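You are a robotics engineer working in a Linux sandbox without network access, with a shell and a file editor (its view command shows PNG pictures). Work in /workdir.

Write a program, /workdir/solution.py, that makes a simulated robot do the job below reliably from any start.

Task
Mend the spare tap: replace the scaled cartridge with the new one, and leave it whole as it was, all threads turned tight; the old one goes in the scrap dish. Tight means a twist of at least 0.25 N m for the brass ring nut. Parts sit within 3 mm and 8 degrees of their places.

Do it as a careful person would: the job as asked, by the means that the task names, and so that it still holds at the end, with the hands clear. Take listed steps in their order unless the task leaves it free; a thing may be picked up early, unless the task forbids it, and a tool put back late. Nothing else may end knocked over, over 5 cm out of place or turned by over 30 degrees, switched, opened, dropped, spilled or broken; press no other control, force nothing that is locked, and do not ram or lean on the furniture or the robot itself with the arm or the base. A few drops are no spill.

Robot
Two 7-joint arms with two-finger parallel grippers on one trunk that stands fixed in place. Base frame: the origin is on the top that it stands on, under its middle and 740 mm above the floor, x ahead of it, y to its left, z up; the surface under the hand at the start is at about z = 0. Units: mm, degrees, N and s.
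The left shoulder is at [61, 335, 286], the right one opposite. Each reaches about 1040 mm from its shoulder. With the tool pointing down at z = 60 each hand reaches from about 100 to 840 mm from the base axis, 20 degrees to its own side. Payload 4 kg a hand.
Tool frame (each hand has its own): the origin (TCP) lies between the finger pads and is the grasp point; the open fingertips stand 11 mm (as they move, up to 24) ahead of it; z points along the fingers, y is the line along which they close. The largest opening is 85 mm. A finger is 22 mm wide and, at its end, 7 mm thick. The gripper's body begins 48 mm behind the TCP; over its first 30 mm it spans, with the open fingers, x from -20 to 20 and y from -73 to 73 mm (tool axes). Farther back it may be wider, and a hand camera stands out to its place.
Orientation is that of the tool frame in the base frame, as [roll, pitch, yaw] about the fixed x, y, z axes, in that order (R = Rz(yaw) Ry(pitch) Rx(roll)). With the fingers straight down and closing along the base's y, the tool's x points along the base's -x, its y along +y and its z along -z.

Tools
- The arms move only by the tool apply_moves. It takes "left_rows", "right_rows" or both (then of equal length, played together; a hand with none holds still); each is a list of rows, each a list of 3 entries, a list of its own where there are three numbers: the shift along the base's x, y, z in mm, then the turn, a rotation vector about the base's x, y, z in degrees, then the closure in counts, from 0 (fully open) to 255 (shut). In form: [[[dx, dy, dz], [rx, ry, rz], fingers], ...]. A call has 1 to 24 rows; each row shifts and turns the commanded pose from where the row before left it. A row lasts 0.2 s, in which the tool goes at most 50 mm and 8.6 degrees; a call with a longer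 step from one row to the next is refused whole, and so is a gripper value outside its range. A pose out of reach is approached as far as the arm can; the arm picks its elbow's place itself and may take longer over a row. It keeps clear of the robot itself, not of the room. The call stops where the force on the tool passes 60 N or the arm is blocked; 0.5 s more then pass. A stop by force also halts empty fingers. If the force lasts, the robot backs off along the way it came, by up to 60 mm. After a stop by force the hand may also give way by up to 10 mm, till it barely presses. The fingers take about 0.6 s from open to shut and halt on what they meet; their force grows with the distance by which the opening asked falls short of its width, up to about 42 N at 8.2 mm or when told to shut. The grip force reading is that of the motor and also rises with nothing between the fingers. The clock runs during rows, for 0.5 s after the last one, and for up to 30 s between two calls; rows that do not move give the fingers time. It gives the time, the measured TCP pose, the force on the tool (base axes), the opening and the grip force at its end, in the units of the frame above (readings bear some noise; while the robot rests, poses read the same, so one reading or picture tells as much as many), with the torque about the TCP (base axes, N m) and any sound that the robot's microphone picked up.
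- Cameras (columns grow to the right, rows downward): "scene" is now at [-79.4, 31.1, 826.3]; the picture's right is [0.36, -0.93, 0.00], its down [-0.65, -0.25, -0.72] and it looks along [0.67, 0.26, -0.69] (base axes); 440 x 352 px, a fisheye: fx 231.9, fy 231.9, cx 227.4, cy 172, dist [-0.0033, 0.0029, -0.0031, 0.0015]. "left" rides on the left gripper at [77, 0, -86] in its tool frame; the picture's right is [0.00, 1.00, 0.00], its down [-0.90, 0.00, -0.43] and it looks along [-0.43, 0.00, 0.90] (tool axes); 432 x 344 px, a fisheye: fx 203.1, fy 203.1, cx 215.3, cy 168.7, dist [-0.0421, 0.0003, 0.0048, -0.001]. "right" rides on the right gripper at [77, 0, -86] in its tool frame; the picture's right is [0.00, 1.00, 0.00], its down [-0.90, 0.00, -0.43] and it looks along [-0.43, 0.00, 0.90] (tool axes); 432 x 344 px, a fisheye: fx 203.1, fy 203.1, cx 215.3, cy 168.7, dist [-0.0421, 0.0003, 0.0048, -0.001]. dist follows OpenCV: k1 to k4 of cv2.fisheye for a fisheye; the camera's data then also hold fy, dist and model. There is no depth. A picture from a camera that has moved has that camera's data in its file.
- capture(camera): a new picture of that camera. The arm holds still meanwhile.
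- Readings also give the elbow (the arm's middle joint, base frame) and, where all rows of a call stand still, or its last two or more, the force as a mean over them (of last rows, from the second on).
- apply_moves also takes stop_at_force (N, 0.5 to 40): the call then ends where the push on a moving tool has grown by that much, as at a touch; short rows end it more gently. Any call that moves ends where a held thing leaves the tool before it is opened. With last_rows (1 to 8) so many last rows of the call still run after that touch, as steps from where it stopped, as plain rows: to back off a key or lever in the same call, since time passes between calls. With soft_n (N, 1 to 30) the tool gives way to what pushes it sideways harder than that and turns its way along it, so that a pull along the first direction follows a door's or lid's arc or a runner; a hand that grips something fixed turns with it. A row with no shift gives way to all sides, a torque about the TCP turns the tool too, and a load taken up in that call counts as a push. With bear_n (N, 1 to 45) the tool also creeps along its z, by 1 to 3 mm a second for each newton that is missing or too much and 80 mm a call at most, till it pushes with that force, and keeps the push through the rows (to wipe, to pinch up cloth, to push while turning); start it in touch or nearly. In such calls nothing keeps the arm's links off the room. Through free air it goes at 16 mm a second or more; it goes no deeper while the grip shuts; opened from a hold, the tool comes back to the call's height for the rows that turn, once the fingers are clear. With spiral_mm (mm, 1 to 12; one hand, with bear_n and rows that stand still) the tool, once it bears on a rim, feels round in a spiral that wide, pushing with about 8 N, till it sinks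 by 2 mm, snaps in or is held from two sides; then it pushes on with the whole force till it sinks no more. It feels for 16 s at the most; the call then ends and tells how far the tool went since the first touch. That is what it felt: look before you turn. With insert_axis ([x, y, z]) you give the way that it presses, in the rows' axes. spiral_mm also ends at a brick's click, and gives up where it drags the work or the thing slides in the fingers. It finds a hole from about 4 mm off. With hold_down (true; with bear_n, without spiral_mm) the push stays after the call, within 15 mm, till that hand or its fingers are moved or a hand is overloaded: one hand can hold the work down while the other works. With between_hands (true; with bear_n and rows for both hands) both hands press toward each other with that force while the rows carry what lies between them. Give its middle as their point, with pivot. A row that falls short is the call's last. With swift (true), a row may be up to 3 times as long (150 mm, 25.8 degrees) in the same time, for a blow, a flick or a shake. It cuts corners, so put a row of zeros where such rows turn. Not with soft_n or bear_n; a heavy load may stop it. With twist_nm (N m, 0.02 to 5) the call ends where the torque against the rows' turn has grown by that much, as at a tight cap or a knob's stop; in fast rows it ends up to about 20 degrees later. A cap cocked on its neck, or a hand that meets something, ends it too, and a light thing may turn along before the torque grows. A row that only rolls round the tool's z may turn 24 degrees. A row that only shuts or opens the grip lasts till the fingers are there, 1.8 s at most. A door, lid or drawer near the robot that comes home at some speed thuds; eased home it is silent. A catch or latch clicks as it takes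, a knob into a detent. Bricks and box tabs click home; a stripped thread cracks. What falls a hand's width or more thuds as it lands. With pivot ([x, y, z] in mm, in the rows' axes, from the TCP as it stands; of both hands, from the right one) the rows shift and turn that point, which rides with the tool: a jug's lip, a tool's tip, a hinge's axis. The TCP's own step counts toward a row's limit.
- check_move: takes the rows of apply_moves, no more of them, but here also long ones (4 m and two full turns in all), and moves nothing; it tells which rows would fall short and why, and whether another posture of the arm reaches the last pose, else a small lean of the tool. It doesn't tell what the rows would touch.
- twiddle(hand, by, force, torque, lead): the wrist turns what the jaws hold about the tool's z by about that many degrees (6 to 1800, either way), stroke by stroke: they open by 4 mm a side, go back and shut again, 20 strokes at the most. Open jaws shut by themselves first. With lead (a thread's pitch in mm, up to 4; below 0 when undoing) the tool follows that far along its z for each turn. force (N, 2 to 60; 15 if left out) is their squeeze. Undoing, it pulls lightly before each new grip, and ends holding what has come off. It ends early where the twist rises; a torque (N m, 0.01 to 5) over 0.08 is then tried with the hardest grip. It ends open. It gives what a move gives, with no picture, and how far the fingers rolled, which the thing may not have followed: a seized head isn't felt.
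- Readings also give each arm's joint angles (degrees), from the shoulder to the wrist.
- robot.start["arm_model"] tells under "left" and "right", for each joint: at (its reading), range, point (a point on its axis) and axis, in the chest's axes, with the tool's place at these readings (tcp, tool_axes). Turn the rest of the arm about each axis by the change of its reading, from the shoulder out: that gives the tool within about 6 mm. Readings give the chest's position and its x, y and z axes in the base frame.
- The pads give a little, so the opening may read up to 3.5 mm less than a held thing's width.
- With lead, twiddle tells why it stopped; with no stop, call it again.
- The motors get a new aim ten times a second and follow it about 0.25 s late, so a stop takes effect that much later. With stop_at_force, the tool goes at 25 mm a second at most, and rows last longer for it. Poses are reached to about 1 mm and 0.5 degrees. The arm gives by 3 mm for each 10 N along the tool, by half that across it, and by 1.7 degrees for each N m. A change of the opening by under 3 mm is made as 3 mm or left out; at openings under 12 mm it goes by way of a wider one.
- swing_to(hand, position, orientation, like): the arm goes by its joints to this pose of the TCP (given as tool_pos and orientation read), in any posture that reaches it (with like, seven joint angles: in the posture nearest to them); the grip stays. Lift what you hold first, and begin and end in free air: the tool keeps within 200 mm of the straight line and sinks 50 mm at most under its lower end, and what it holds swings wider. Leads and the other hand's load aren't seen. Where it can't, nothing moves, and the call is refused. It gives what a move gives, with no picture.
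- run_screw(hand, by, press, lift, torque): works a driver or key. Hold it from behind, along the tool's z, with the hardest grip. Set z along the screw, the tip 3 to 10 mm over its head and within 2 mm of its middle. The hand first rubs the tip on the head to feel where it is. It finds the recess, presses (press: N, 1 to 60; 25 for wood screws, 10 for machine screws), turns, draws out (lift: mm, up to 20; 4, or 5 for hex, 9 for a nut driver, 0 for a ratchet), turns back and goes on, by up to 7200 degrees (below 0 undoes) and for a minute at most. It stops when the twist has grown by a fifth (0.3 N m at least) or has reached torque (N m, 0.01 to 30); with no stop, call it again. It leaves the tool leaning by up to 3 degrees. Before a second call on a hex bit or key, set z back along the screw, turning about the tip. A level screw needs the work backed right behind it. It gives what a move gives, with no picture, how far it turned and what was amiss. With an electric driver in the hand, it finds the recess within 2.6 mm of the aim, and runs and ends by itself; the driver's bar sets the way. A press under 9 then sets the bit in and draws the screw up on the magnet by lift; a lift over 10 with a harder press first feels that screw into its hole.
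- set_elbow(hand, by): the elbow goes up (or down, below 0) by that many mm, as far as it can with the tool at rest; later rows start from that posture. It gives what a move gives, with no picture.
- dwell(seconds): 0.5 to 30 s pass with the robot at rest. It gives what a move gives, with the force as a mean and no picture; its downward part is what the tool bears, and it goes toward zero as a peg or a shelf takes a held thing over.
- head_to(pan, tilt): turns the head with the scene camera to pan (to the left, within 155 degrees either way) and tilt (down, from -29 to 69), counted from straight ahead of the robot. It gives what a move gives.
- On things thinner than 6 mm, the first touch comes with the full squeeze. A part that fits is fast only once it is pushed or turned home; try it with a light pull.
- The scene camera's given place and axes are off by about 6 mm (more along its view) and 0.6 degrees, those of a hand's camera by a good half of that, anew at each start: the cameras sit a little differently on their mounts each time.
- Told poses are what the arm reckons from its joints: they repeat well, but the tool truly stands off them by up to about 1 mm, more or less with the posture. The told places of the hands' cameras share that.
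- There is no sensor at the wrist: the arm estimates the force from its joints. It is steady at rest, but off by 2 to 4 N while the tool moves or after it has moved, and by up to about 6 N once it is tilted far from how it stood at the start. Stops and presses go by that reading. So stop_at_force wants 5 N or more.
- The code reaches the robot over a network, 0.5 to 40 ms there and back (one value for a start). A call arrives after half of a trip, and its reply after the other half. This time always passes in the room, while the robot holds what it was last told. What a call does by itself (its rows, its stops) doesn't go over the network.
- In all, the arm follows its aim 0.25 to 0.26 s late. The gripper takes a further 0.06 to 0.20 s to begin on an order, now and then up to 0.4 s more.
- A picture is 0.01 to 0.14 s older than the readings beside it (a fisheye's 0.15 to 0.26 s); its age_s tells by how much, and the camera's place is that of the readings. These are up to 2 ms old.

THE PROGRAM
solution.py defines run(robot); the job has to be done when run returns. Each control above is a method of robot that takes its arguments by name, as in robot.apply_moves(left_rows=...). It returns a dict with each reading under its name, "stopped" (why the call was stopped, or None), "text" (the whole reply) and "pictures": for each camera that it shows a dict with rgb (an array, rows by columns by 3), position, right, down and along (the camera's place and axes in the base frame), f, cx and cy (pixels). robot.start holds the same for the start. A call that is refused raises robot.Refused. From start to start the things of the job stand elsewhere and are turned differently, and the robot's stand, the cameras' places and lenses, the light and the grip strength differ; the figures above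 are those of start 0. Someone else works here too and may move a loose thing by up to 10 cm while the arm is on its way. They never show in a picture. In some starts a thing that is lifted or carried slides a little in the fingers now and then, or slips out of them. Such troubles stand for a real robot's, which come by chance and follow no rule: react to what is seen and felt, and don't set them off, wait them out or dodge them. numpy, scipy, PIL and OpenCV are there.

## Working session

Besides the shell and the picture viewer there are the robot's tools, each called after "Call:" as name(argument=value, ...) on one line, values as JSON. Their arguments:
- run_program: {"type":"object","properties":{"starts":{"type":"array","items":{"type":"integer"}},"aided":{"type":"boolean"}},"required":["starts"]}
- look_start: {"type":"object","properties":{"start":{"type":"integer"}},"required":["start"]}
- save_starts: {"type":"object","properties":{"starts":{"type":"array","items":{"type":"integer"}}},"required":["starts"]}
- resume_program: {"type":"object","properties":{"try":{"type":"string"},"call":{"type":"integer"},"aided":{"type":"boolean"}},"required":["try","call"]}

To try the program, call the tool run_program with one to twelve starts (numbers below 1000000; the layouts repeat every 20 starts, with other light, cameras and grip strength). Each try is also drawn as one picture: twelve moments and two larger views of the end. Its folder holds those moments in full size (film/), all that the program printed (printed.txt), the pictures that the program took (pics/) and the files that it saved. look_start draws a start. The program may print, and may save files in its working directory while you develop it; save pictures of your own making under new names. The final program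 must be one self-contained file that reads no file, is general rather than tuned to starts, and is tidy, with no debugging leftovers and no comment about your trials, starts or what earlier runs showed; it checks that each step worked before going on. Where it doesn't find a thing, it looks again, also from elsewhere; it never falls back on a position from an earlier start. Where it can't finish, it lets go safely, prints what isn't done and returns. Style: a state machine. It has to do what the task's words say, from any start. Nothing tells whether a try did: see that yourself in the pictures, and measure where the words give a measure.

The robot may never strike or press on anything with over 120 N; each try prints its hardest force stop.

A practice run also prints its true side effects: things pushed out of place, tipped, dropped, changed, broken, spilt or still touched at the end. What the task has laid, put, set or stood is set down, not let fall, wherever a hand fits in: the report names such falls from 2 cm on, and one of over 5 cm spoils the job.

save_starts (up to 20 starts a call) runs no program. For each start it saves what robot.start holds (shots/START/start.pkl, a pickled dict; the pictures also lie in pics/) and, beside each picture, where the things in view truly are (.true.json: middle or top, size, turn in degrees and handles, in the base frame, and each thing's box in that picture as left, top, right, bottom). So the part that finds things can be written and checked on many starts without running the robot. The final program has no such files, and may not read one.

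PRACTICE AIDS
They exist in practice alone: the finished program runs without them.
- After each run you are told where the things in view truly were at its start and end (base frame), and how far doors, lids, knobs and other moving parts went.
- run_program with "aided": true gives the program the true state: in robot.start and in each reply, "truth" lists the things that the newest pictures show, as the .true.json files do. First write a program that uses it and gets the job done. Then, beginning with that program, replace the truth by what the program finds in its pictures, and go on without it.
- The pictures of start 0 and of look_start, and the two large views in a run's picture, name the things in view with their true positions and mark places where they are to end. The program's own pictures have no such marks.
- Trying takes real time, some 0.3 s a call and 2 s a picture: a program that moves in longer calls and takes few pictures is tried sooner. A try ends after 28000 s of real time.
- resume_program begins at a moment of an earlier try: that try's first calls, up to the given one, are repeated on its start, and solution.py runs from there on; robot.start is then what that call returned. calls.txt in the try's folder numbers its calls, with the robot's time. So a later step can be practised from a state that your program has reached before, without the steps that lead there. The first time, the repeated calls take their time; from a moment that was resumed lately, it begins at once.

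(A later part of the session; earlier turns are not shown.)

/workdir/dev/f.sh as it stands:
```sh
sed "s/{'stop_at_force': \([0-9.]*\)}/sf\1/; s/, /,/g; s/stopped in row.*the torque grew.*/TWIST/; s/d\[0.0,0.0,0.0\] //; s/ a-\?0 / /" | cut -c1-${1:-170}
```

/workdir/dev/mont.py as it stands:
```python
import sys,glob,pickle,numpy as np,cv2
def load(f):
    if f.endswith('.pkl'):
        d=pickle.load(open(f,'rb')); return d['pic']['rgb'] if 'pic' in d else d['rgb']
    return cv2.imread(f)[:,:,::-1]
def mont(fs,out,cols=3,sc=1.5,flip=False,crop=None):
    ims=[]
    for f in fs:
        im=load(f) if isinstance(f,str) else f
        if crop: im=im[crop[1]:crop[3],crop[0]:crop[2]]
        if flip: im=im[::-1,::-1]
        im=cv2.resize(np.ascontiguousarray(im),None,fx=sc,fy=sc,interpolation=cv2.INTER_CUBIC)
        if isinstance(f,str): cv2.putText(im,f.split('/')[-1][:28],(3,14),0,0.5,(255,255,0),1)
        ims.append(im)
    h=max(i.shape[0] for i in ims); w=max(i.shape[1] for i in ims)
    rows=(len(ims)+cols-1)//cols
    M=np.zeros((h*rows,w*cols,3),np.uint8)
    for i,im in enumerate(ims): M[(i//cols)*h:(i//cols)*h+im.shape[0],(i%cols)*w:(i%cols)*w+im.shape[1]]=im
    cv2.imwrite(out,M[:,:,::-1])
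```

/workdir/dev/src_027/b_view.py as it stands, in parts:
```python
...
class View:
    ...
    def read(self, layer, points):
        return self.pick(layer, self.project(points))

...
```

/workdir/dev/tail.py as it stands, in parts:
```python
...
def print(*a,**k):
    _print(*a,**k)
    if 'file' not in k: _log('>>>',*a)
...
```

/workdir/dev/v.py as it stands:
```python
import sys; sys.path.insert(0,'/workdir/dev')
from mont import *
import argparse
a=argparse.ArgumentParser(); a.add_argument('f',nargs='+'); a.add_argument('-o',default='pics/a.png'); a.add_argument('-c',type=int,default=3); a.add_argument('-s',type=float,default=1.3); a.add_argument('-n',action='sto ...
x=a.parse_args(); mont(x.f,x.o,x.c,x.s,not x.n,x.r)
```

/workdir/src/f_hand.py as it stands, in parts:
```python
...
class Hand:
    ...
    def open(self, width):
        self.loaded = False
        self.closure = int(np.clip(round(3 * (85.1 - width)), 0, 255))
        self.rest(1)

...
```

Call:
run_program(starts=[300,301,302,303,304,305,306,307,308,309,310,311], aided=true)

```text
start 300: the program ran to its end; ended at 542 s after 349 calls; force stops 0; side effects: none; picture: runs/028_start300/film.png
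truly, at the start (base frame, mm): spare mixer tap middle [243.0, 8.0, 52.0], turned -122.0 degrees; new cartridge middle [410.0, 258.0, 41.0], turned -110.0 degrees; chrome dome cover middle [262.0, 37.0, 111.0], turned -122.0 degrees; mixer handle middle [244.0, 8.0, 149.0], turned -122.0 degrees; scrap dish top [318.0, -264.0, 4.0], turned -115.0 degrees; spare tap leaflet middle [612.0, 28.0, 133.0], turned -84.0 degrees; cartridge board middle [355.0, 259.0, 4.0], turned -99.0 degrees
truly, at the end (base frame, mm): spare mixer tap middle [243.0, 8.0, 52.0], turned -122.0 degrees; new cartridge middle [262.0, 38.0, 113.0], turned 160.0 degrees; chrome dome cover middle [262.0, 38.0, 111.0], turned -100.0 degrees; mixer handle middle [243.0, 9.0, 149.0], turned -123.0 degrees; scaled cartridge middle [315.0, -264.0, 37.0], turned -164.0 degrees; scrap dish top [318.0, -264.0, 4.0], turned -115.0 degrees; coarse filter middle [35.0, -105.0, 30.0], turned -96.0 degrees; cartridge board middle [355.0, 259.0, 4.0], turned -99.0 degrees; mill crank middle [35.0, 175.0, 13.0], turned -178.0 degrees; spare tap leaflet middle [612.0, 28.0, 133.0], turned -84.0 degrees; scrap dish middle [318.0, -264.0, 13.0], turned -115.0 degrees
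The tap is mended.
real 866 calls 349

start 301: the program ran to its end; ended at 572 s after 366 calls; force stops 0; side effects: none; picture: runs/028_start301/film.png
truly, at the start (base frame, mm): spare mixer tap middle [279.0, -74.0, 52.0], turned -59.0 degrees; new cartridge middle [307.0, 182.0, 41.0], turned -118.0 degrees; chrome dome cover middle [261.0, -44.0, 111.0], turned -59.0 degrees; mixer handle middle [279.0, -74.0, 149.0], turned -59.0 degrees; scrap dish top [292.0, -314.0, 4.0], turned -117.0 degrees; cartridge board middle [330.0, 160.0, 4.0], turned -64.0 degrees; spare tap leaflet middle [575.0, -144.0, 133.0], turned -94.0 degrees; scrap dish middle [292.0, -314.0, 13.0], turned -117.0 degrees
truly, at the end (base frame, mm): spare mixer tap middle [279.0, -74.0, 52.0], turned -59.0 degrees; new cartridge middle [261.0, -45.0, 113.0], turned -145.0 degrees; chrome dome cover middle [261.0, -44.0, 111.0], turned -71.0 degrees; mixer handle middle [278.0, -74.0, 149.0], turned -59.0 degrees; scaled cartridge middle [287.0, -316.0, 37.0], turned -167.0 degrees; scrap dish top [292.0, -314.0, 4.0], turned -117.0 degrees; cartridge board middle [330.0, 160.0, 4.0], turned -64.0 degrees; spare tap leaflet middle [575.0, -144.0, 133.0], turned -94.0 degrees; scrap dish middle [292.0, -314.0, 13.0], turned -117.0 degrees; coarse filter middle [-15.0, -205.0, 30.0], turned -95.0 degrees; mill crank middle [-15.0, 75.0, 13.0], turned -178.0 degrees
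The tap is mended.
real 899 calls 366

start 302: the program ran to its end; ended at 583 s after 359 calls; force stops 0; side effects: none; picture: runs/028_start302/film.png
truly, at the start (base frame, mm): spare mixer tap middle [291.0, 27.0, 52.0], turned -116.0 degrees; new cartridge middle [267.0, 287.0, 41.0], turned 57.0 degrees; chrome dome cover middle [306.0, 58.0, 111.0], turned -116.0 degrees; mixer handle middle [291.0, 27.0, 149.0], turned -116.0 degrees; scrap dish top [300.0, -264.0, 4.0], turned -80.0 degrees; spare tap leaflet middle [531.0, 58.0, 133.0], turned -90.0 degrees; scrap dish middle [300.0, -264.0, 13.0], turned -80.0 degrees
truly, at the end (base frame, mm): spare mixer tap middle [291.0, 27.0, 52.0], turned -116.0 degrees; new cartridge middle [306.0, 58.0, 113.0], turned 6.0 degrees; chrome dome cover middle [307.0, 58.0, 111.0], turned -107.0 degrees; mixer handle middle [291.0, 28.0, 149.0], turned -118.0 degrees; scaled cartridge middle [316.0, -259.0, 37.0], turned -155.0 degrees; scrap dish top [300.0, -264.0, 4.0], turned -80.0 degrees; spare tap leaflet middle [531.0, 58.0, 133.0], turned -90.0 degrees; cartridge board middle [201.0, 271.0, 4.0], turned -108.0 degrees
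fetch (dome cover): the arm was stopped: stopped in row 2 (right hand): the arm was blocked (upper arm on something outside); the commanded pose is now the measured one
fetch (dome cover): the arm was stopped: stopped in row 6 (right hand): the arm was blocked (upper arm on something outside); the commanded pose is now the measured one
The tap is mended.
real 925 calls 359

start 303: the program ran to its end; ended at 565 s after 336 calls; force stops 0; side effects: none; picture: runs/028_start303/film.png
truly, at the start (base frame, mm): spare mixer tap middle [212.0, 24.0, 52.0], turned -42.0 degrees; new cartridge middle [256.0, 199.0, 41.0], turned 129.0 degrees; chrome dome cover middle [186.0, 47.0, 111.0], turned -42.0 degrees; mixer handle middle [212.0, 25.0, 149.0], turned -42.0 degrees; scrap dish top [313.0, -220.0, 4.0], turned -94.0 degrees; spare tap leaflet middle [523.0, -42.0, 133.0], turned -87.0 degrees; cartridge board middle [305.0, 250.0, 4.0], turned -84.0 degrees
truly, at the end (base frame, mm): spare mixer tap middle [212.0, 24.0, 52.0], turned -41.0 degrees; new cartridge middle [186.0, 47.0, 113.0], turned 175.0 degrees; chrome dome cover middle [186.0, 47.0, 111.0], turned -138.0 degrees; mixer handle middle [212.0, 25.0, 149.0], turned -41.0 degrees; scaled cartridge middle [315.0, -220.0, 37.0], turned -161.0 degrees; scrap dish top [313.0, -220.0, 4.0], turned -94.0 degrees; cartridge board middle [305.0, 250.0, 4.0], turned -84.0 degrees; coarse filter middle [-65.0, -105.0, 30.0], turned -96.0 degrees; spare tap leaflet middle [523.0, -42.0, 133.0], turned -87.0 degrees; mill crank middle [-65.0, 175.0, 13.0], turned -178.0 degrees; scrap dish middle [313.0, -220.0, 13.0], turned -94.0 degrees
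The tap is mended.
real 938 calls 336

start 304: the program ran to its end; ended at 581 s after 370 calls; force stops 0; side effects: none; picture: runs/028_start304/film.png
truly, at the start (base frame, mm): spare mixer tap middle [249.0, 45.0, 52.0], turned -119.0 degrees; new cartridge middle [401.0, 278.0, 41.0], turned -140.0 degrees; chrome dome cover middle [266.0, 75.0, 111.0], turned -119.0 degrees; mixer handle middle [249.0, 45.0, 149.0], turned -119.0 degrees; scrap dish top [388.0, -220.0, 4.0], turned -87.0 degrees; cartridge board middle [371.0, 270.0, 4.0], turned -99.0 degrees; scrap dish middle [388.0, -220.0, 13.0], turned -87.0 degrees; spare tap leaflet middle [640.0, -58.0, 133.0], turned -87.0 degrees
truly, at the end (base frame, mm): spare mixer tap middle [249.0, 45.0, 52.0], turned -119.0 degrees; new cartridge middle [267.0, 75.0, 113.0], turned 110.0 degrees; chrome dome cover middle [266.0, 75.0, 111.0], turned -132.0 degrees; mixer handle middle [250.0, 45.0, 149.0], turned -119.0 degrees; scaled cartridge middle [392.0, -219.0, 37.0], turned -161.0 degrees; scrap dish top [388.0, -220.0, 4.0], turned -87.0 degrees; cartridge board middle [371.0, 270.0, 4.0], turned -99.0 degrees; mill crank middle [35.0, 175.0, 13.0], turned -178.0 degrees; coarse filter middle [35.0, -105.0, 30.0], turned -96.0 degrees
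fetch (ring nut): the part slipped out of the fingers
The tap is mended.
real 930 calls 370

start 305: the program ran to its end; ended at 522 s after 340 calls; force stops 0; side effects: none; picture: runs/028_start305/film.png
truly, at the start (base frame, mm): spare mixer tap middle [430.0, -9.0, 52.0], turned -101.0 degrees; new cartridge middle [328.0, 231.0, 41.0], turned -155.0 degrees; chrome dome cover middle [437.0, 26.0, 111.0], turned -101.0 degrees; mixer handle middle [430.0, -8.0, 149.0], turned -101.0 degrees; scrap dish top [377.0, -261.0, 4.0], turned -115.0 degrees; cartridge board middle [375.0, 193.0, 4.0], turned -102.0 degrees; scrap dish middle [377.0, -261.0, 13.0], turned -115.0 degrees
truly, at the end (base frame, mm): spare mixer tap middle [430.0, -8.0, 52.0], turned -102.0 degrees; new cartridge middle [437.0, 25.0, 113.0], turned 175.0 degrees; chrome dome cover middle [437.0, 26.0, 111.0], turned 170.0 degrees; mixer handle middle [430.0, -8.0, 149.0], turned -101.0 degrees; scaled cartridge middle [377.0, -263.0, 37.0], turned -168.0 degrees; scrap dish top [377.0, -261.0, 4.0], turned -115.0 degrees; spare tap leaflet middle [639.0, -31.0, 133.0], turned -91.0 degrees; cartridge board middle [375.0, 194.0, 4.0], turned -102.0 degrees; scrap dish middle [377.0, -261.0, 13.0], turned -115.0 degrees
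The tap is mended.
real 845 calls 340

start 306: the program ran to its end; ended at 553 s after 354 calls; force stops 0; side effects: none; picture: runs/028_start306/film.png
truly, at the start (base frame, mm): spare mixer tap middle [393.0, -23.0, 52.0], turned -127.0 degrees; new cartridge middle [463.0, 235.0, 41.0], turned 105.0 degrees; chrome dome cover middle [414.0, 5.0, 111.0], turned -127.0 degrees; mixer handle middle [393.0, -23.0, 149.0], turned -127.0 degrees; scrap dish top [339.0, -325.0, 4.0], turned -117.0 degrees; cartridge board middle [400.0, 215.0, 4.0], turned -121.0 degrees; scrap dish middle [339.0, -325.0, 13.0], turned -117.0 degrees; spare tap leaflet middle [629.0, -50.0, 133.0], turned -92.0 degrees
truly, at the end (base frame, mm): spare mixer tap middle [393.0, -23.0, 52.0], turned -127.0 degrees; new cartridge middle [414.0, 5.0, 113.0], turned 8.0 degrees; chrome dome cover middle [413.0, 5.0, 111.0], turned 148.0 degrees; mixer handle middle [394.0, -23.0, 149.0], turned -125.0 degrees; scaled cartridge middle [340.0, -328.0, 37.0], turned 180.0 degrees; scrap dish top [339.0, -325.0, 4.0], turned -117.0 degrees; spare tap leaflet middle [629.0, -50.0, 133.0], turned -92.0 degrees; cartridge board middle [400.0, 215.0, 4.0], turned -121.0 degrees
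The tap is mended.
real 886 calls 354

start 307: the program ran to its end; ended at 604 s after 402 calls; force stops 0; side effects: none; picture: runs/028_start307/film.png
truly, at the start (base frame, mm): spare mixer tap middle [188.0, -14.0, 52.0], turned -132.0 degrees; new cartridge middle [308.0, 241.0, 41.0], turned 139.0 degrees; chrome dome cover middle [212.0, 12.0, 111.0], turned -132.0 degrees; mixer handle middle [189.0, -14.0, 149.0], turned -132.0 degrees; scrap dish top [300.0, -288.0, 4.0], turned -67.0 degrees; cartridge board middle [320.0, 197.0, 4.0], turned -74.0 degrees; spare tap leaflet middle [564.0, -93.0, 133.0], turned -82.0 degrees
truly, at the end (base frame, mm): spare mixer tap middle [189.0, -14.0, 52.0], turned -132.0 degrees; new cartridge middle [212.0, 12.0, 113.0], turned 77.0 degrees; chrome dome cover middle [212.0, 12.0, 111.0], turned -133.0 degrees; mixer handle middle [189.0, -14.0, 149.0], turned -132.0 degrees; scaled cartridge middle [294.0, -289.0, 37.0], turned -180.0 degrees; scrap dish top [300.0, -288.0, 4.0], turned -67.0 degrees; cartridge board middle [320.0, 197.0, 4.0], turned -74.0 degrees; mill crank middle [-15.0, 125.0, 13.0], turned -178.0 degrees; coarse filter middle [-15.0, -155.0, 30.0], turned -95.0 degrees; spare tap leaflet middle [564.0, -93.0, 133.0], turned -82.0 degrees; scrap dish middle [300.0, -288.0, 13.0], turned -67.0 degrees
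fetch (ring nut): the part slipped out of the fingers
fetch (handle): the part slipped out of the fingers
The tap is mended.
real 985 calls 402

start 308: the program ran to its end; ended at 522 s after 333 calls; force stops 0; side effects: none; picture: runs/028_start308/film.png
truly, at the start (base frame, mm): spare mixer tap middle [351.0, -3.0, 52.0], turned -117.0 degrees; new cartridge middle [278.0, 265.0, 41.0], turned -152.0 degrees; chrome dome cover middle [366.0, 28.0, 111.0], turned -117.0 degrees; mixer handle middle [351.0, -2.0, 149.0], turned -117.0 degrees; scrap dish top [363.0, -252.0, 4.0], turned -53.0 degrees; cartridge board middle [298.0, 230.0, 4.0], turned -125.0 degrees; spare tap leaflet middle [591.0, -61.0, 133.0], turned -92.0 degrees; scrap dish middle [363.0, -252.0, 13.0], turned -53.0 degrees
truly, at the end (base frame, mm): spare mixer tap middle [351.0, -2.0, 52.0], turned -117.0 degrees; new cartridge middle [367.0, 29.0, 113.0], turned 156.0 degrees; chrome dome cover middle [366.0, 29.0, 111.0], turned -147.0 degrees; mixer handle middle [351.0, -2.0, 149.0], turned -117.0 degrees; scaled cartridge middle [363.0, -252.0, 37.0], turned -163.0 degrees; scrap dish top [363.0, -252.0, 4.0], turned -53.0 degrees; spare tap leaflet middle [591.0, -61.0, 133.0], turned -92.0 degrees; cartridge board middle [298.0, 230.0, 4.0], turned -125.0 degrees; scrap dish middle [363.0, -252.0, 13.0], turned -53.0 degrees
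The tap is mended.
real 854 calls 333

start 309: the program ran to its end; ended at 529 s after 329 calls; force stops 0; side effects: none; picture: runs/028_start309/film.png
truly, at the start (base frame, mm): spare mixer tap middle [401.0, -9.0, 52.0], turned -61.0 degrees; new cartridge middle [418.0, 193.0, 41.0], turned -103.0 degrees; chrome dome cover middle [384.0, 21.0, 111.0], turned -61.0 degrees; mixer handle middle [401.0, -9.0, 149.0], turned -61.0 degrees; scrap dish top [354.0, -232.0, 4.0], turned -72.0 degrees; cartridge board middle [361.0, 215.0, 4.0], turned -90.0 degrees; scrap dish middle [354.0, -232.0, 13.0], turned -72.0 degrees
truly, at the end (base frame, mm): spare mixer tap middle [401.0, -9.0, 52.0], turned -61.0 degrees; new cartridge middle [384.0, 22.0, 113.0], turned -86.0 degrees; chrome dome cover middle [384.0, 21.0, 111.0], turned -73.0 degrees; mixer handle middle [401.0, -9.0, 149.0], turned -61.0 degrees; scaled cartridge middle [357.0, -231.0, 37.0], turned -153.0 degrees; scrap dish top [354.0, -232.0, 4.0], turned -72.0 degrees; spare tap leaflet middle [640.0, -24.0, 133.0], turned -93.0 degrees; cartridge board middle [361.0, 215.0, 4.0], turned -90.0 degrees; scrap dish middle [354.0, -232.0, 13.0], turned -72.0 degrees
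The tap is mended.
real 842 calls 329

start 310: the program ran to its end; ended at 1071 s after 685 calls; force stops 0; side effects: none; picture: runs/028_start310/film.png
truly, at the start (base frame, mm): spare mixer tap middle [288.0, 24.0, 52.0], turned -106.0 degrees; new cartridge middle [405.0, 217.0, 41.0], turned 113.0 degrees; chrome dome cover middle [298.0, 57.0, 111.0], turned -106.0 degrees; mixer handle middle [288.0, 24.0, 149.0], turned -106.0 degrees; scrap dish top [344.0, -238.0, 4.0], turned -86.0 degrees; scrap dish middle [344.0, -238.0, 13.0], turned -86.0 degrees; spare tap leaflet middle [612.0, 40.0, 133.0], turned -98.0 degrees; cartridge board middle [362.0, 250.0, 4.0], turned -110.0 degrees
truly, at the end (base frame, mm): spare mixer tap middle [288.0, 24.0, 52.0], turned -106.0 degrees; new cartridge middle [298.0, 58.0, 113.0], turned 85.0 degrees; chrome dome cover middle [297.0, 57.0, 111.0], turned -164.0 degrees; mixer handle middle [494.0, -266.0, 18.0], turned 121.0 degrees; scaled cartridge middle [345.0, -240.0, 37.0], turned -161.0 degrees; scrap dish top [344.0, -238.0, 4.0], turned -86.0 degrees; scrap dish middle [344.0, -238.0, 13.0], turned -86.0 degrees; spare tap leaflet middle [634.0, 38.0, 133.0], turned -96.0 degrees; yellow tea towel middle [346.0, -487.0, 20.0], its own corners [[348.0, -472.0, 1.0], [464.0, -550.0, 2.0], [369.0, -459.0, 2.0], [209.0, -499.0, 2.0]], 20% lying open
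fetch (dome cover): the arm was stopped: stopped in row 4 (right hand): the arm was blocked (upper arm on something outside); the commanded pose is now the measured one
fetch (dome cover): the arm was stopped: stopped in row 6 (right hand): the arm was blocked (upper arm on something outside); the commanded pose is now the measured one
fetch (handle): the fingers cannot get round it
fetch (handle): the fingers cannot get round it
fetch (handle): the fingers cannot get round it
fetch (handle): the fingers cannot get round it
fetch (handle): the fingers cannot get round it
fetch (handle): the fingers cannot get round it
fetch (handle): the fingers cannot get round it
fetch (handle): it is not where it was
fetch (handle): the fingers cannot get round it
fetch (handle): it is not where it was
fetch (handle): it is not where it was
Not done: the handle is not found.
real 1550 calls 685

start 311: the program ran to its end; ended at 594 s after 363 calls; force stops 0; side effects: none; picture: runs/028_start311/film.png
truly, at the start (base frame, mm): spare mixer tap middle [271.0, 34.0, 52.0], turned -57.0 degrees; new cartridge middle [481.0, 168.0, 17.0], turned 62.0 degrees; chrome dome cover middle [252.0, 63.0, 111.0], turned -57.0 degrees; mixer handle middle [271.0, 34.0, 149.0], turned -57.0 degrees; scrap dish top [330.0, -275.0, 4.0], turned -84.0 degrees; cartridge board middle [401.0, 263.0, 4.0], turned -114.0 degrees; spare tap leaflet middle [614.0, 16.0, 133.0], turned -91.0 degrees; scrap dish middle [330.0, -275.0, 13.0], turned -84.0 degrees
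truly, at the end (base frame, mm): spare mixer tap middle [271.0, 34.0, 52.0], turned -57.0 degrees; new cartridge middle [252.0, 64.0, 113.0], turned -68.0 degrees; chrome dome cover middle [252.0, 63.0, 111.0], turned -61.0 degrees; mixer handle middle [270.0, 34.0, 149.0], turned -57.0 degrees; scaled cartridge middle [332.0, -272.0, 37.0], turned -167.0 degrees; scrap dish top [330.0, -275.0, 4.0], turned -84.0 degrees; mill crank middle [35.0, 175.0, 13.0], turned -178.0 degrees; coarse filter middle [35.0, -105.0, 30.0], turned -95.0 degrees; cartridge board middle [401.0, 263.0, 4.0], turned -114.0 degrees; spare tap leaflet middle [614.0, 16.0, 133.0], turned -91.0 degrees
The tap is mended.
real 971 calls 363
```

```bash
cd /workdir && cat dev/t30.out; for s in 302 310; do n=$(grep -n 'was stopped' runs/028_start$s/log.txt | head -1 | cut -d: -f1); sed -n "$((n-12)),$((n+24))p" runs/028_start$s/log.txt | grep -v 'FOUND' | bash dev/f.sh 150; echo; done
```

```text
Traceback (most recent call last):
  File "/workdir/dev/t30.py", line 1, in <module>
    from t11 import *
  File "/workdir/dev/t11.py", line 1, in <module>
    from data import *
  File "/workdir/dev/data.py", line 1, in <module>
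    from lib import *
  File "/workdir/dev/lib.py", line 3, in <module>
    from mont import mont
  File "/workdir/dev/mont.py", line 1, in <module>
    import sys,glob,pickle,numpy as np,cv2
ModuleNotFoundError: No module named 'cv2'
   TRUE dome cover [429.0,-440.0,19.0] yaw 166.0 tilt 0
260 433 fetch:dome d[-1.0,2.0,-131.7] g9  p [425.9,-438.1,83.6] F [1.1,-0.8,0.1] Tz -0.07 w 82.1 j [-55,45,-58,-64]  
   TRUE dome cover [429.0,-440.0,19.0] yaw 166.0 tilt 0
262 434 fetch:dome d[2.7,-1.7,0.0] g9  p [429.4,-440.0,83.7] F [1.0,-0.7,-0.3] Tz 0.0 w 82.1 j [-55,45,-59,-63]  
263 437 fetch:dome d[0.0,0.0,-51.7] g9 sf7.0 p [429.3,-439.8,32.0] F [0.4,-0.7,0.3] Tz -0.07 w 82.1 j [-51,50,-52,-69]  
   TRUE dome cover [429.0,-440.0,19.0] yaw 166.0 tilt 0
265 439 fetch:dome g255  p [429.4,-439.9,31.9] F [0.3,-0.6,0.5] Tz -0.06 w 52.1 j [-51,50,-52,-69]  
266 440 fetch:dome g51  p [429.4,-440.0,31.9] F [0.4,-0.5,0.3] Tz -0.06 w 67.7 j [-51,50,-52,-69]  
267 441 fetch:dome a90 g51  p [430.3,-439.1,33.0] F [1.4,-1.5,0.2] Tz -0.16 w 67.7 j [-52,52,-55,-64] STOP ['the right upper arm leant on something,up
>>> fetch (dome cover): the arm was stopped: stopped in row 2 (right hand): the arm was blocked (upper arm on something outside); the commanded pose i
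268 442 recover:dome g4  p [429.9,-439.3,32.9] F [1.3,-1.7,0.4] Tz -0.18 w 83.5 j [-52,51,-55,-64]  ['the right upper arm leant on something,up to 10 
269 444 recover:dome d[0.0,0.0,182.1] g4  p [429.0,-439.6,215.4] F [0.5,-0.9,0.0] Tz -0.14 w 84.0 j [-65,36,-76,-46]  ['the right upper arm leant on s
271 445 fetch:dome g9  p [429.3,-439.8,215.0] F [0.4,-0.9,0.1] Tz -0.1 w 83.5 j [-65,36,-75,-46]  ['stops so far: 1']
272 448 fetch:dome d[-0.7,0.0,0.0] a-67 g9  p [428.4,-440.5,214.7] F [0.3,0.0,0.8] Tz -0.12 w 83.5 j [-57,26,-56,-99]  ['stops so far: 1']
   TRUE dome cover [429.0,-439.0,19.0] yaw 166.0 tilt 0
274 450 fetch:dome d[-1.6,1.8,-131.7] g9  p [426.8,-438.1,83.4] F [1.4,-0.2,-0.1] Tz 0.08 w 83.5 j [-47,38,-44,-112]  ['stops so far: 1']
   TRUE dome cover [429.0,-439.0,19.0] yaw 166.0 tilt 0
276 452 fetch:dome d[1.1,-2.2,0.0] g9  p [428.0,-439.8,83.3] F [1.9,-0.1,0.1] Tz 0.04 w 84.0 j [-48,38,-45,-113]  ['stops so far: 1']
277 454 fetch:dome d[0.0,0.0,-51.3] g9 sf7.0 p [428.2,-440.1,31.6] F [0.7,-1.0,1.1] Tz 0.04 w 83.5 j [-42,43,-37,-118]  ['stops so far: 1']
   TRUE dome cover [429.0,-439.0,19.0] yaw 166.0 tilt 0
279 456 fetch:dome g255  p [428.2,-440.3,31.8] F [1.6,-0.9,0.2] Tz -0.15 w 51.6 j [-43,43,-37,-118]  ['stops so far: 1']
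280 457 fetch:dome g51  p [428.2,-440.3,31.7] F [1.7,-0.7,0.2] Tz -0.15 w 68.4 j [-43,43,-37,-118]  ['stops so far: 1']
281 460 fetch:dome a90 g51  p [428.6,-440.4,32.9] F [0.8,-1.6,-0.1] Tz -0.11 w 68.4 j [-51,50,-53,-61] STOP ['the right upper arm leant on something,u
>>> fetch (dome cover): the arm was stopped: stopped in row 6 (right hand): the arm was blocked (upper arm on something outside); the commanded pose i
282 461 recover:dome g2  p [428.6,-440.3,32.9] F [0.8,-1.6,-0.1] Tz -0.12 w 84.5 j [-51,50,-53,-61]  ['stops so far: 2']
283 463 recover:dome d[0.0,0.0,182.1] g2  p [428.1,-440.3,215.6] F [1.2,-0.7,-1.2] Tz -0.06 w 84.5 j [-64,34,-72,-42]  ['stops so far: 2']
284 465 recover:dome d[0.0,0.0,134.4] g2  p [428.1,-440.2,350.3] F [0.9,-0.8,0.1] Tz -0.11 w 84.5 j [-68,28,-81,-34]  ['stops so far: 2']
285 474.9 SWING right [350.5,-135.1,440.2] [29.5,5.5,-4.6,76.3,0.3,98.3,146.0] None
287 476 fetch:dome g9  p [350.4,-135.2,440.1] F [1.8,-0.6,0.4] Tz -0.07 w 84.5 j [30,6,-5,146]  ['stops so far: 2']
288 481 fetch:dome d[47.7,-187.7,-138.5] a-176 g9  p [398.2,-322.2,300.3] F [0.6,-0.2,0.7] Tz 0.07 w 84.5 j [20,5,21,5]  ['stops so far: 2']
289 485 fetch:dome d[29.8,-117.3,-86.6] a-110 g9  p [428.0,-438.9,213.6] F [1.1,0.0,0.6] Tz -0.08 w 84.5 j [14,18,40,-75]  ['stops so far: 2']

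   TRUE dome cover [536.0,-427.0,19.0] yaw 165.0 tilt 0
262 437 fetch:dome d[14.6,-39.6,-161.6] g9  p [537.5,-430.2,82.8] F [0.8,-0.1,1.0] Tz 0.03 w 82.4 j [-44,55,-59,-101]  
   TRUE dome cover [536.0,-427.0,19.0] yaw 165.0 tilt 0
264 438 fetch:dome d[-0.2,1.0,0.0] g9  p [537.5,-429.3,83.2] F [2.0,-0.7,0.3] Tz 0.02 w 82.4 j [-44,54,-59,-101]  
265 441 fetch:dome d[0.0,0.0,-51.2] g9 sf7.0 p [537.5,-429.1,31.4] F [1.3,0.2,0.6] Tz 0.09 w 82.4 j [-43,59,-54,-104]  
   TRUE dome cover [536.0,-427.0,19.0] yaw 165.0 tilt 0
267 443 fetch:dome g255  p [537.6,-429.4,31.9] F [-0.1,-1.6,0.0] Tz 0.02 w 51.2 j [-42,58,-54,-104]  
268 444 fetch:dome g51  p [537.6,-429.5,31.9] F [0.1,-1.6,-0.1] Tz 0.01 w 68.4 j [-42,58,-54,-104]  
269 446 fetch:dome a90 g51  p [544.8,-423.9,45.2] F [2.7,-1.9,1.3] Tz 0.07 w 68.4 j [-44,60,-60,-68] STOP ['the right upper arm leant on something,up 
>>> fetch (dome cover): the arm was stopped: stopped in row 4 (right hand): the arm was blocked (upper arm on something outside); the commanded pose i
270 447 recover:dome g2  p [544.8,-424.0,45.2] F [2.8,-1.8,1.4] Tz 0.06 w 84.4 j [-44,60,-60,-68]  ['hardest press of base,trunk or arm so far: 77 N',
271 449 recover:dome d[0.0,0.0,169.8] g2  p [544.1,-423.7,216.1] F [1.8,-1.1,-1.1] Tz -0.06 w 84.4 j [-47,48,-71,-56]  ['hardest press of base,trunk o
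273 450 fetch:dome g9  p [544.1,-423.7,215.6] F [1.8,-1.0,-1.0] Tz -0.07 w 84.4 j [-47,48,-71,-56]  ['hardest press of base,trunk or arm so far: 77 N'
274 452 fetch:dome d[-6.8,-5.5,-0.6] a-41 g9  p [538.2,-429.0,214.6] F [0.9,-0.4,0.0] Tz 0.07 w 84.4 j [-46,43,-62,-91]  ['hardest press of base,trunk
   TRUE dome cover [537.0,-427.0,19.0] yaw 165.0 tilt 0
276 454 fetch:dome d[-12.9,37.9,30.0] g9  p [525.3,-391.2,245.0] F [0.9,-2.2,-0.4] Tz 0.13 w 84.4 j [-44,39,-64,-94]  ['hardest press of base,trunk or
   TRUE dome cover [537.0,-427.0,19.0] yaw 165.0 tilt 0
278 456 fetch:dome d[12.9,-38.8,-162.0] g9  p [538.3,-430.5,82.9] F [1.8,-1.1,-0.8] Tz 0.14 w 84.4 j [-43,52,-54,-98]  ['hardest press of base,trunk o
   TRUE dome cover [537.0,-427.0,19.0] yaw 165.0 tilt 0
280 458 fetch:dome d[-0.9,1.7,0.0] g9  p [537.5,-428.8,83.2] F [1.1,0.9,-0.9] Tz 0.08 w 84.4 j [-43,52,-54,-99]  ['hardest press of base,trunk or arm 
281 460 fetch:dome d[0.0,0.0,-51.2] g9 sf7.0 p [537.8,-428.7,31.4] F [0.6,1.7,0.2] Tz 0.03 w 84.4 j [-41,57,-50,-102]  ['hardest press of base,trunk o
   TRUE dome cover [537.0,-427.0,19.0] yaw 165.0 tilt 0
283 462 fetch:dome g255  p [537.6,-428.2,31.2] F [1.1,0.1,1.5] Tz -0.01 w 51.2 j [-41,56,-50,-102]  ['hardest press of base,trunk or arm so far: 77 N'
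284 464 fetch:dome g51  p [537.6,-428.2,31.1] F [1.1,0.1,1.7] Tz -0.01 w 68.4 j [-41,56,-50,-102]  ['hardest press of base,trunk or arm so far: 77 N',
285 465 fetch:dome a90 g51  p [543.0,-426.8,41.4] F [1.7,-1.4,-0.1] Tz 0.25 w 68.4 j [-45,62,-63,-49] STOP ['the right upper arm leant on something,up
>>> fetch (dome cover): the arm was stopped: stopped in row 6 (right hand): the arm was blocked (upper arm on something outside); the commanded pose i
286 466 recover:dome g2  p [543.8,-425.8,42.5] F [0.3,0.9,1.3] Tz 0.23 w 84.4 j [-45,62,-63,-49]  ['the right upper arm leant on something,up to 13 N'
287 468 recover:dome d[0.0,0.0,172.5] g2  p [543.0,-426.7,214.8] F [1.1,-0.7,-0.2] Tz 0.15 w 84.4 j [-48,50,-74,-38]  ['the right upper arm leant on s
288 470 recover:dome d[0.0,0.0,135.2] g2  p [542.8,-427.0,350.0] F [0.8,0.2,-2.2] Tz 0.15 w 84.4 j [-44,43,-77,-30]  ['hardest press of base,trunk or 
289 479.7 SWING right [349.8,-134.5,440.2] [30.5,5.4,-3.9,76.4,0.6,98.3,145.6] None
```

View /workdir/runs/028_start310/film.png

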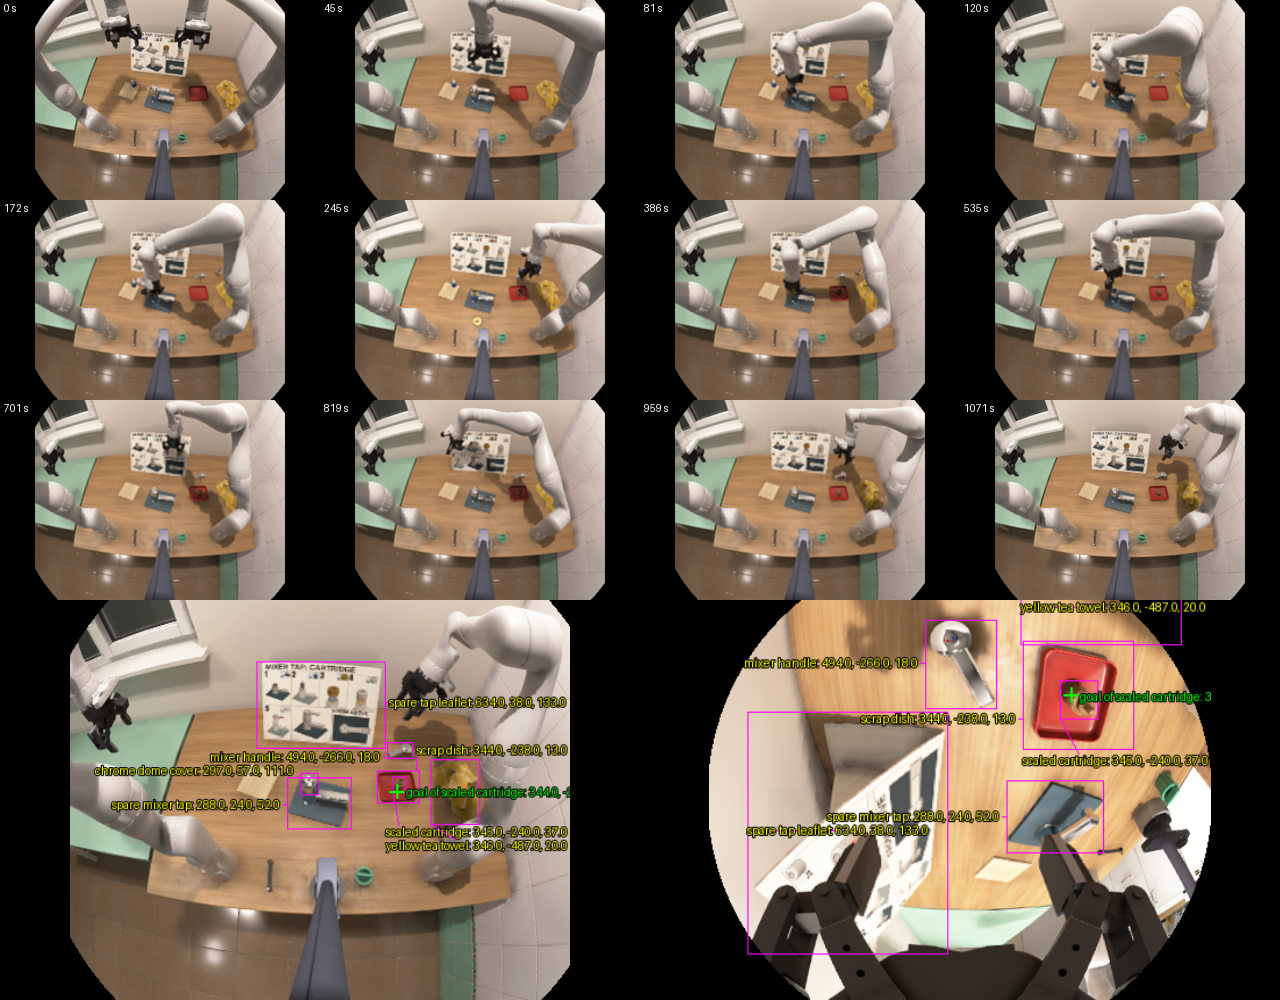

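```bash
cd /workdir && (PYTHONPATH=dev:$PYTHONPATH nohup python3 dev/t30.py > dev/t30.out 2>&1 &) ; cat > dev/t31.py <<'E'
import re,glob,sys,numpy as np
for r in sorted(glob.glob(sys.argv[1])):
    rows=[]
    try: L=open(r+'/log.txt').read().split('\n')
    except: continue
    for l in L:
        m=re.match(r'(\d+) \d+ (\S+) d.* p \[(.*?)\].* j \[(.*?)\]',l)
        if not m or m[2]=='L': continue
        j=np.radians([float(x) for x in m[4].split(',')]); p=[round(float(x)) for x in m[3].split(',')]
        rows.append((round(-335+420*np.sin(j[1])*np.sin(j[0])),int(m[1]),m[2],p,round(286+420*np.cos(j[1]))))
    Y=np.array([x[0] for x in rows])
    print(r[5:],min(rows),'n<-430',(Y<-430).sum(),'n<-480',(Y<-480).sum(),'minz',min(x[4] for x in rows),'LEANT' if any('leant' in l for l in L) else '')
E
python3 dev/t31.py 'runs/02[5-8]_*'; grep -h -o "the right upper arm leant[^']*" runs/028_start302/log.txt | head -3; grep -h -o "hardest press[^']*" runs/028*/log.txt | sort | uniq -c
```

```text
the right upper arm leant on something, up to 31 N
the right upper arm leant on something, up to 10 N
the right upper arm leant on something, up to 9 N
     11 hardest press of base, trunk or arm so far: 77 N
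    241 hardest press of base, trunk or arm so far: 83 NTraceback (most recent call last):
  File "/workdir/dev/t31.py", line 12, in <module>
    print(r[5:],min(rows),'n<-430',(Y<-430).sum(),'n<-480',(Y<-480).sum(),'minz',min(x[4] for x in rows),'LEANT' if any('leant' in l for l in L) else '')
                ~~~^^^^^^
ValueError: min() iterable argument is empty
```

```bash
cd /workdir && n=$(grep -n 'fetch:handle' runs/028_start310/log.txt | head -1 | cut -d: -f1); grep 'park:handle' runs/028_start310/log.txt | tail -2 | bash dev/f.sh 120; sed -n "$((n)),$((n+44))p" runs/028_start310/log.txt | sed 's/np.float64//g; s/\[.hardest.*//' | bash dev/f.sh 170
```

```text
41 72 park:handle g63  p [512.0,-295.5,25.1] F [1.9,0.5,1.7] Tz 0.1 w 64.4 j [14,43,16,-47]  
42 74 park:handle d[0.0,0.0,189.9] g63  p [512.0,-295.8,215.4] F [0.8,2.4,0.3] Tz 0.13 w 64.0 j [19,25,22,-54]  
327 535 fetch:handle g21  p [297.3,58.5,215.3] F [1.5,-0.5,1.4] Tz 0.15 w 78.4 j [48,26,-16,9]  
328 540 fetch:handle d[214.7,-354.5,-0.3] a-134 g21  p [511.6,-296.3,214.8] F [-0.4,0.3,0.1] Tz 0.25 w 78.4 j [18,25,21,-54]  
   TRUE handle [494.0,-266.0,18.0] yaw 121.0 tilt 0
   FOUND handle [([512.6,-298.8,0.0],-100,180,(0.27)),([519.2,-305.1,0.0],-101,90,(0.25))] 0.2s
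330 541 fetch:handle d[-20.2,34.5,30.0] g21  p [491.6,-261.6,245.4] F [1.3,-0.5,-2.0] Tz -0.05 w 78.4 j [24,21,21,-61]  
   TRUE handle [494.0,-266.0,18.0] yaw 121.0 tilt 0
   FOUND handle [([517.8,-301.0,0.0],-115,90,(0.34)),([514.0,-306.0,0.0],30,270,(0.32)),([513.5,-298.1,0.0],-36,180,(0.32))] 0.2s
333 542 fetch:handle g21  p [491.7,-261.7,245.2] F [1.3,-0.4,-1.9] Tz -0.05 w 78.4 j [24,21,21,-61]  
334 546 fetch:handle d[25.6,-36.4,-30.2] a80 g21  p [517.4,-298.1,215.1] F [2.3,-1.8,0.1] Tz 0.06 w 78.4 j [6,25,3,17]  
   TRUE handle [494.0,-266.0,18.0] yaw 121.0 tilt 0
   FOUND handle [([512.0,-296.9,0.0],121,0,(0.49)),([516.4,-303.2,0.0],-175,270,(0.4)),([515.2,-297.4,0.0],-135,90,(0.38))] 0.4s
337 547 fetch:handle g21  p [517.4,-298.0,215.3] F [2.4,-1.8,0.0] Tz 0.06 w 78.4 j [6,25,3,17]  
338 550 fetch:handle d[-5.4,1.1,-0.3] a-79 g21  p [511.5,-297.2,215.6] F [1.6,-1.4,-0.4] Tz 0.25 w 78.4 j [20,25,23,-53]  
   TRUE handle [494.0,-266.0,18.0] yaw 121.0 tilt 0
   FOUND handle [([512.0,-299.4,0.0],-100,180,(0.29)),([513.6,-302.6,0.0],22,270,(0.28)),([518.6,-305.1,0.0],-100,90,(0.27))] 0.2s
340 552 fetch:handle d[-20.7,34.2,30.0] g21  p [490.7,-262.7,245.6] F [2.1,-0.6,-0.3] Tz 0.19 w 78.4 j [25,21,22,-59]  
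   TRUE handle [494.0,-266.0,18.0] yaw 121.0 tilt 0
   FOUND handle [([520.2,-301.0,0.0],-115,90,(0.34)),([512.2,-297.5,0.0],-157,180,(0.33)),([514.0,-306.0,0.0],30,270,(0.32))] 0.1s
343 553 fetch:handle g21  p [490.6,-262.6,245.6] F [2.0,-0.6,-0.3] Tz 0.19 w 78.4 j [25,21,22,-59]  
344 556 fetch:handle d[26.7,-36.1,-30.6] a78 g21  p [517.5,-299.0,214.2] F [0.7,-1.5,-0.8] Tz -0.02 w 78.4 j [7,25,5,18]  
   TRUE handle [494.0,-266.0,18.0] yaw 121.0 tilt 0
   FOUND handle [([512.0,-296.9,0.0],121,0,(0.48)),([515.3,-303.8,0.0],-178,270,(0.4)),([516.5,-295.8,0.0],-135,90,(0.37))] 0.4s
347 557 fetch:handle g21  p [517.4,-299.0,214.4] F [0.6,-1.6,-0.8] Tz -0.03 w 78.4 j [7,25,5,18]  
348 560 fetch:handle d[-5.4,2.1,0.6] a-78 g21  p [511.7,-296.6,215.6] F [3.8,-1.1,1.3] Tz 0.15 w 78.4 j [21,25,24,-53]  
   TRUE handle [494.0,-266.0,18.0] yaw 121.0 tilt 0
   FOUND handle [([512.0,-299.6,0.0],-100,180,(0.27))] 0.2s
350 562 fetch:handle d[-20.6,34.3,30.0] g21  p [490.9,-262.1,245.5] F [1.7,-0.6,-1.6] Tz 0.14 w 78.4 j [26,21,24,-59]  
   TRUE handle [494.0,-266.0,18.0] yaw 121.0 tilt 0
   FOUND handle [([519.0,-301.0,0.0],-115,90,(0.34)),([512.7,-304.2,0.0],15,270,(0.32)),([512.0,-297.5,0.0],-62,180,(0.32))] 0.1s
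>>> fetch (handle): the fingers cannot get round it
352 563 recover:handle g0  p [491.0,-262.2,245.3] F [1.7,-0.6,-1.6] Tz 0.14 w 85.2 j [26,21,24,-59]  
353 564 search:handle g0  p [491.0,-262.2,245.4] F [1.7,-0.6,-1.7] Tz 0.13 w 85.2 j [26,21,24,-59]  
354 569 search:handle d[-161.0,32.2,104.6] a179 g0  p [330.1,-230.7,351.2] F [1.6,-0.1,-0.7] Tz 0.21 w 85.2 j [21,-3,1,100]  
355 570 search:handle g0  p [330.5,-230.8,351.0] F [1.7,0.0,-0.8] Tz 0.21 w 85.2 j [21,-3,1,100]  
   TRUE handle [494.0,-266.0,18.0] yaw 121.0 tilt 0
   FOUND handle [([511.1,-296.4,0.0],120,0,(0.66)),([510.6,-296.8,0.0],120,0,(0.66)),([508.0,-293.8,0.0],113,180,(0.6))] 0.6s
358 572 fetch:handle g21  p [330.3,-230.8,351.5] F [-0.1,-1.7,-1.6] Tz 0.19 w 78.4 j [21,-3,1,100]  
359 577 fetch:handle d[173.6,-63.0,-131.0] a-173 g21  p [503.1,-293.5,219.3] F [2.0,-0.4,0.7] Tz 0.08 w 78.4 j [23,24,26,-47]  
360 578 fetch:handle d[7.2,-2.6,-5.5] a-7 g21  p [510.3,-295.9,213.8] F [2.0,-1.1,-1.7] Tz -0.01 w 78.4 j [23,25,27,-52]  
   TRUE handle [494.0,-266.0,18.0] yaw 121.0 tilt 0
   FOUND handle [([512.0,-300.0,0.0],-100,180,(0.29)),([519.2,-305.1,0.0],-101,90,(0.28)),([512.4,-303.8,0.0],22,270,(0.27))] 0.2s
362 580 fetch:handle d[-20.1,34.6,30.0] g21  p [489.6,-262.1,244.0] F [1.3,-1.5,0.5] Tz 0.01 w 78.4 j [28,21,27,-59]  
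   TRUE handle [494.0,-266.0,18.0] yaw 121.0 tilt 0
   FOUND handle [([518.9,-301.0,0.0],-115,90,(0.35)),([512.6,-306.0,0.0],13,270,(0.33)),([512.0,-297.5,0.0],-158,180,(0.32))] 0.2s
365 581 fetch:handle g21  p [489.6,-262.1,243.9] F [1.3,-1.5,0.6] Tz 0.0 w 78.4 j [28,22,27,-58]  
```

```bash
cd /workdir && sed -i 's/^    Y=np.array/    if not rows: continue\n    Y=np.array/' dev/t31.py && python3 dev/t31.py 'runs/02[5-8]_*'; cat dev/t30.out; rm -f pics/a.png; python3 dev/v.py runs/028_start310/v{329,331,335,356}_*.pkl -c 2 -s 1.5
```

```text
027_start101 (-525, 364, 'search:new', [331, -229, 349], 638) n<-430 20 n<-480 3 minz 395 
027_start106 (-464, 79, 'stand_up:dome', [538, -430, 34], 562) n<-430 6 n<-480 0 minz 483 
027_start107 (-584, 396, 'fetch:dome', [465, -430, 33], 539) n<-430 11 n<-480 8 minz 423 
027_start109 (-547, 437, 'fetch:dome', [485, -370, 215], 598) n<-430 26 n<-480 11 minz 402 
027_start11 (-437, 274, 'stand_up:new', [415, 84, 215], 545) n<-430 6 n<-480 0 minz 373 
027_start112 (-456, 353, 'fetch:dome', [418, -334, 32], 603) n<-430 5 n<-480 0 minz 388 
027_start115 (-429, 267, 'fetch:ring', [465, -383, 25], 603) n<-430 0 n<-480 0 minz 463 
027_start117 (-401, 355, 'straighten:handle', [402, -141, 195], 630) n<-430 0 n<-480 0 minz 409 
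028_start300 (-353, 291, 'fetch:dome', [475, -284, 215], 678) n<-430 0 n<-480 0 minz 509 
028_start301 (-408, 191, 'fetch:new', [468, -489, 44], 612) n<-430 0 n<-480 0 minz 443 
028_start302 (-596, 267, 'fetch:dome', [430, -439, 33], 545) n<-430 20 n<-480 20 minz 450 LEANT
028_start303 (-494, 194, 'fetch:ring', [489, -501, 24], 588) n<-430 3 n<-480 2 minz 502 
028_start304 (-530, 310, 'fetch:dome', [535, -428, 33], 545) n<-430 8 n<-480 3 minz 423 
028_start305 (-433, 281, 'fetch:dome', [261, -140, 215], 593) n<-430 1 n<-480 0 minz 477 
028_start306 (-373, 208, 'fetch:ring', [489, -382, 25], 608) n<-430 0 n<-480 0 minz 509 
028_start307 (-487, 297, 'fetch:dome', [478, -441, 32], 593) n<-430 3 n<-480 2 minz 496 
028_start308 (-562, 273, 'fetch:dome', [490, -442, 33], 550) n<-430 9 n<-480 3 minz 450 
028_start309 (-542, 188, 'fetch:ring', [539, -464, 24], 539) n<-430 12 n<-480 3 minz 470 
028_start310 (-597, 285, 'fetch:dome', [543, -427, 41], 483) n<-430 22 n<-480 22 minz 423 LEANT
028_start311 (-417, 223, 'fetch:ring', [536, -428, 25], 583) n<-430 0 n<-480 0 minz 359 
```

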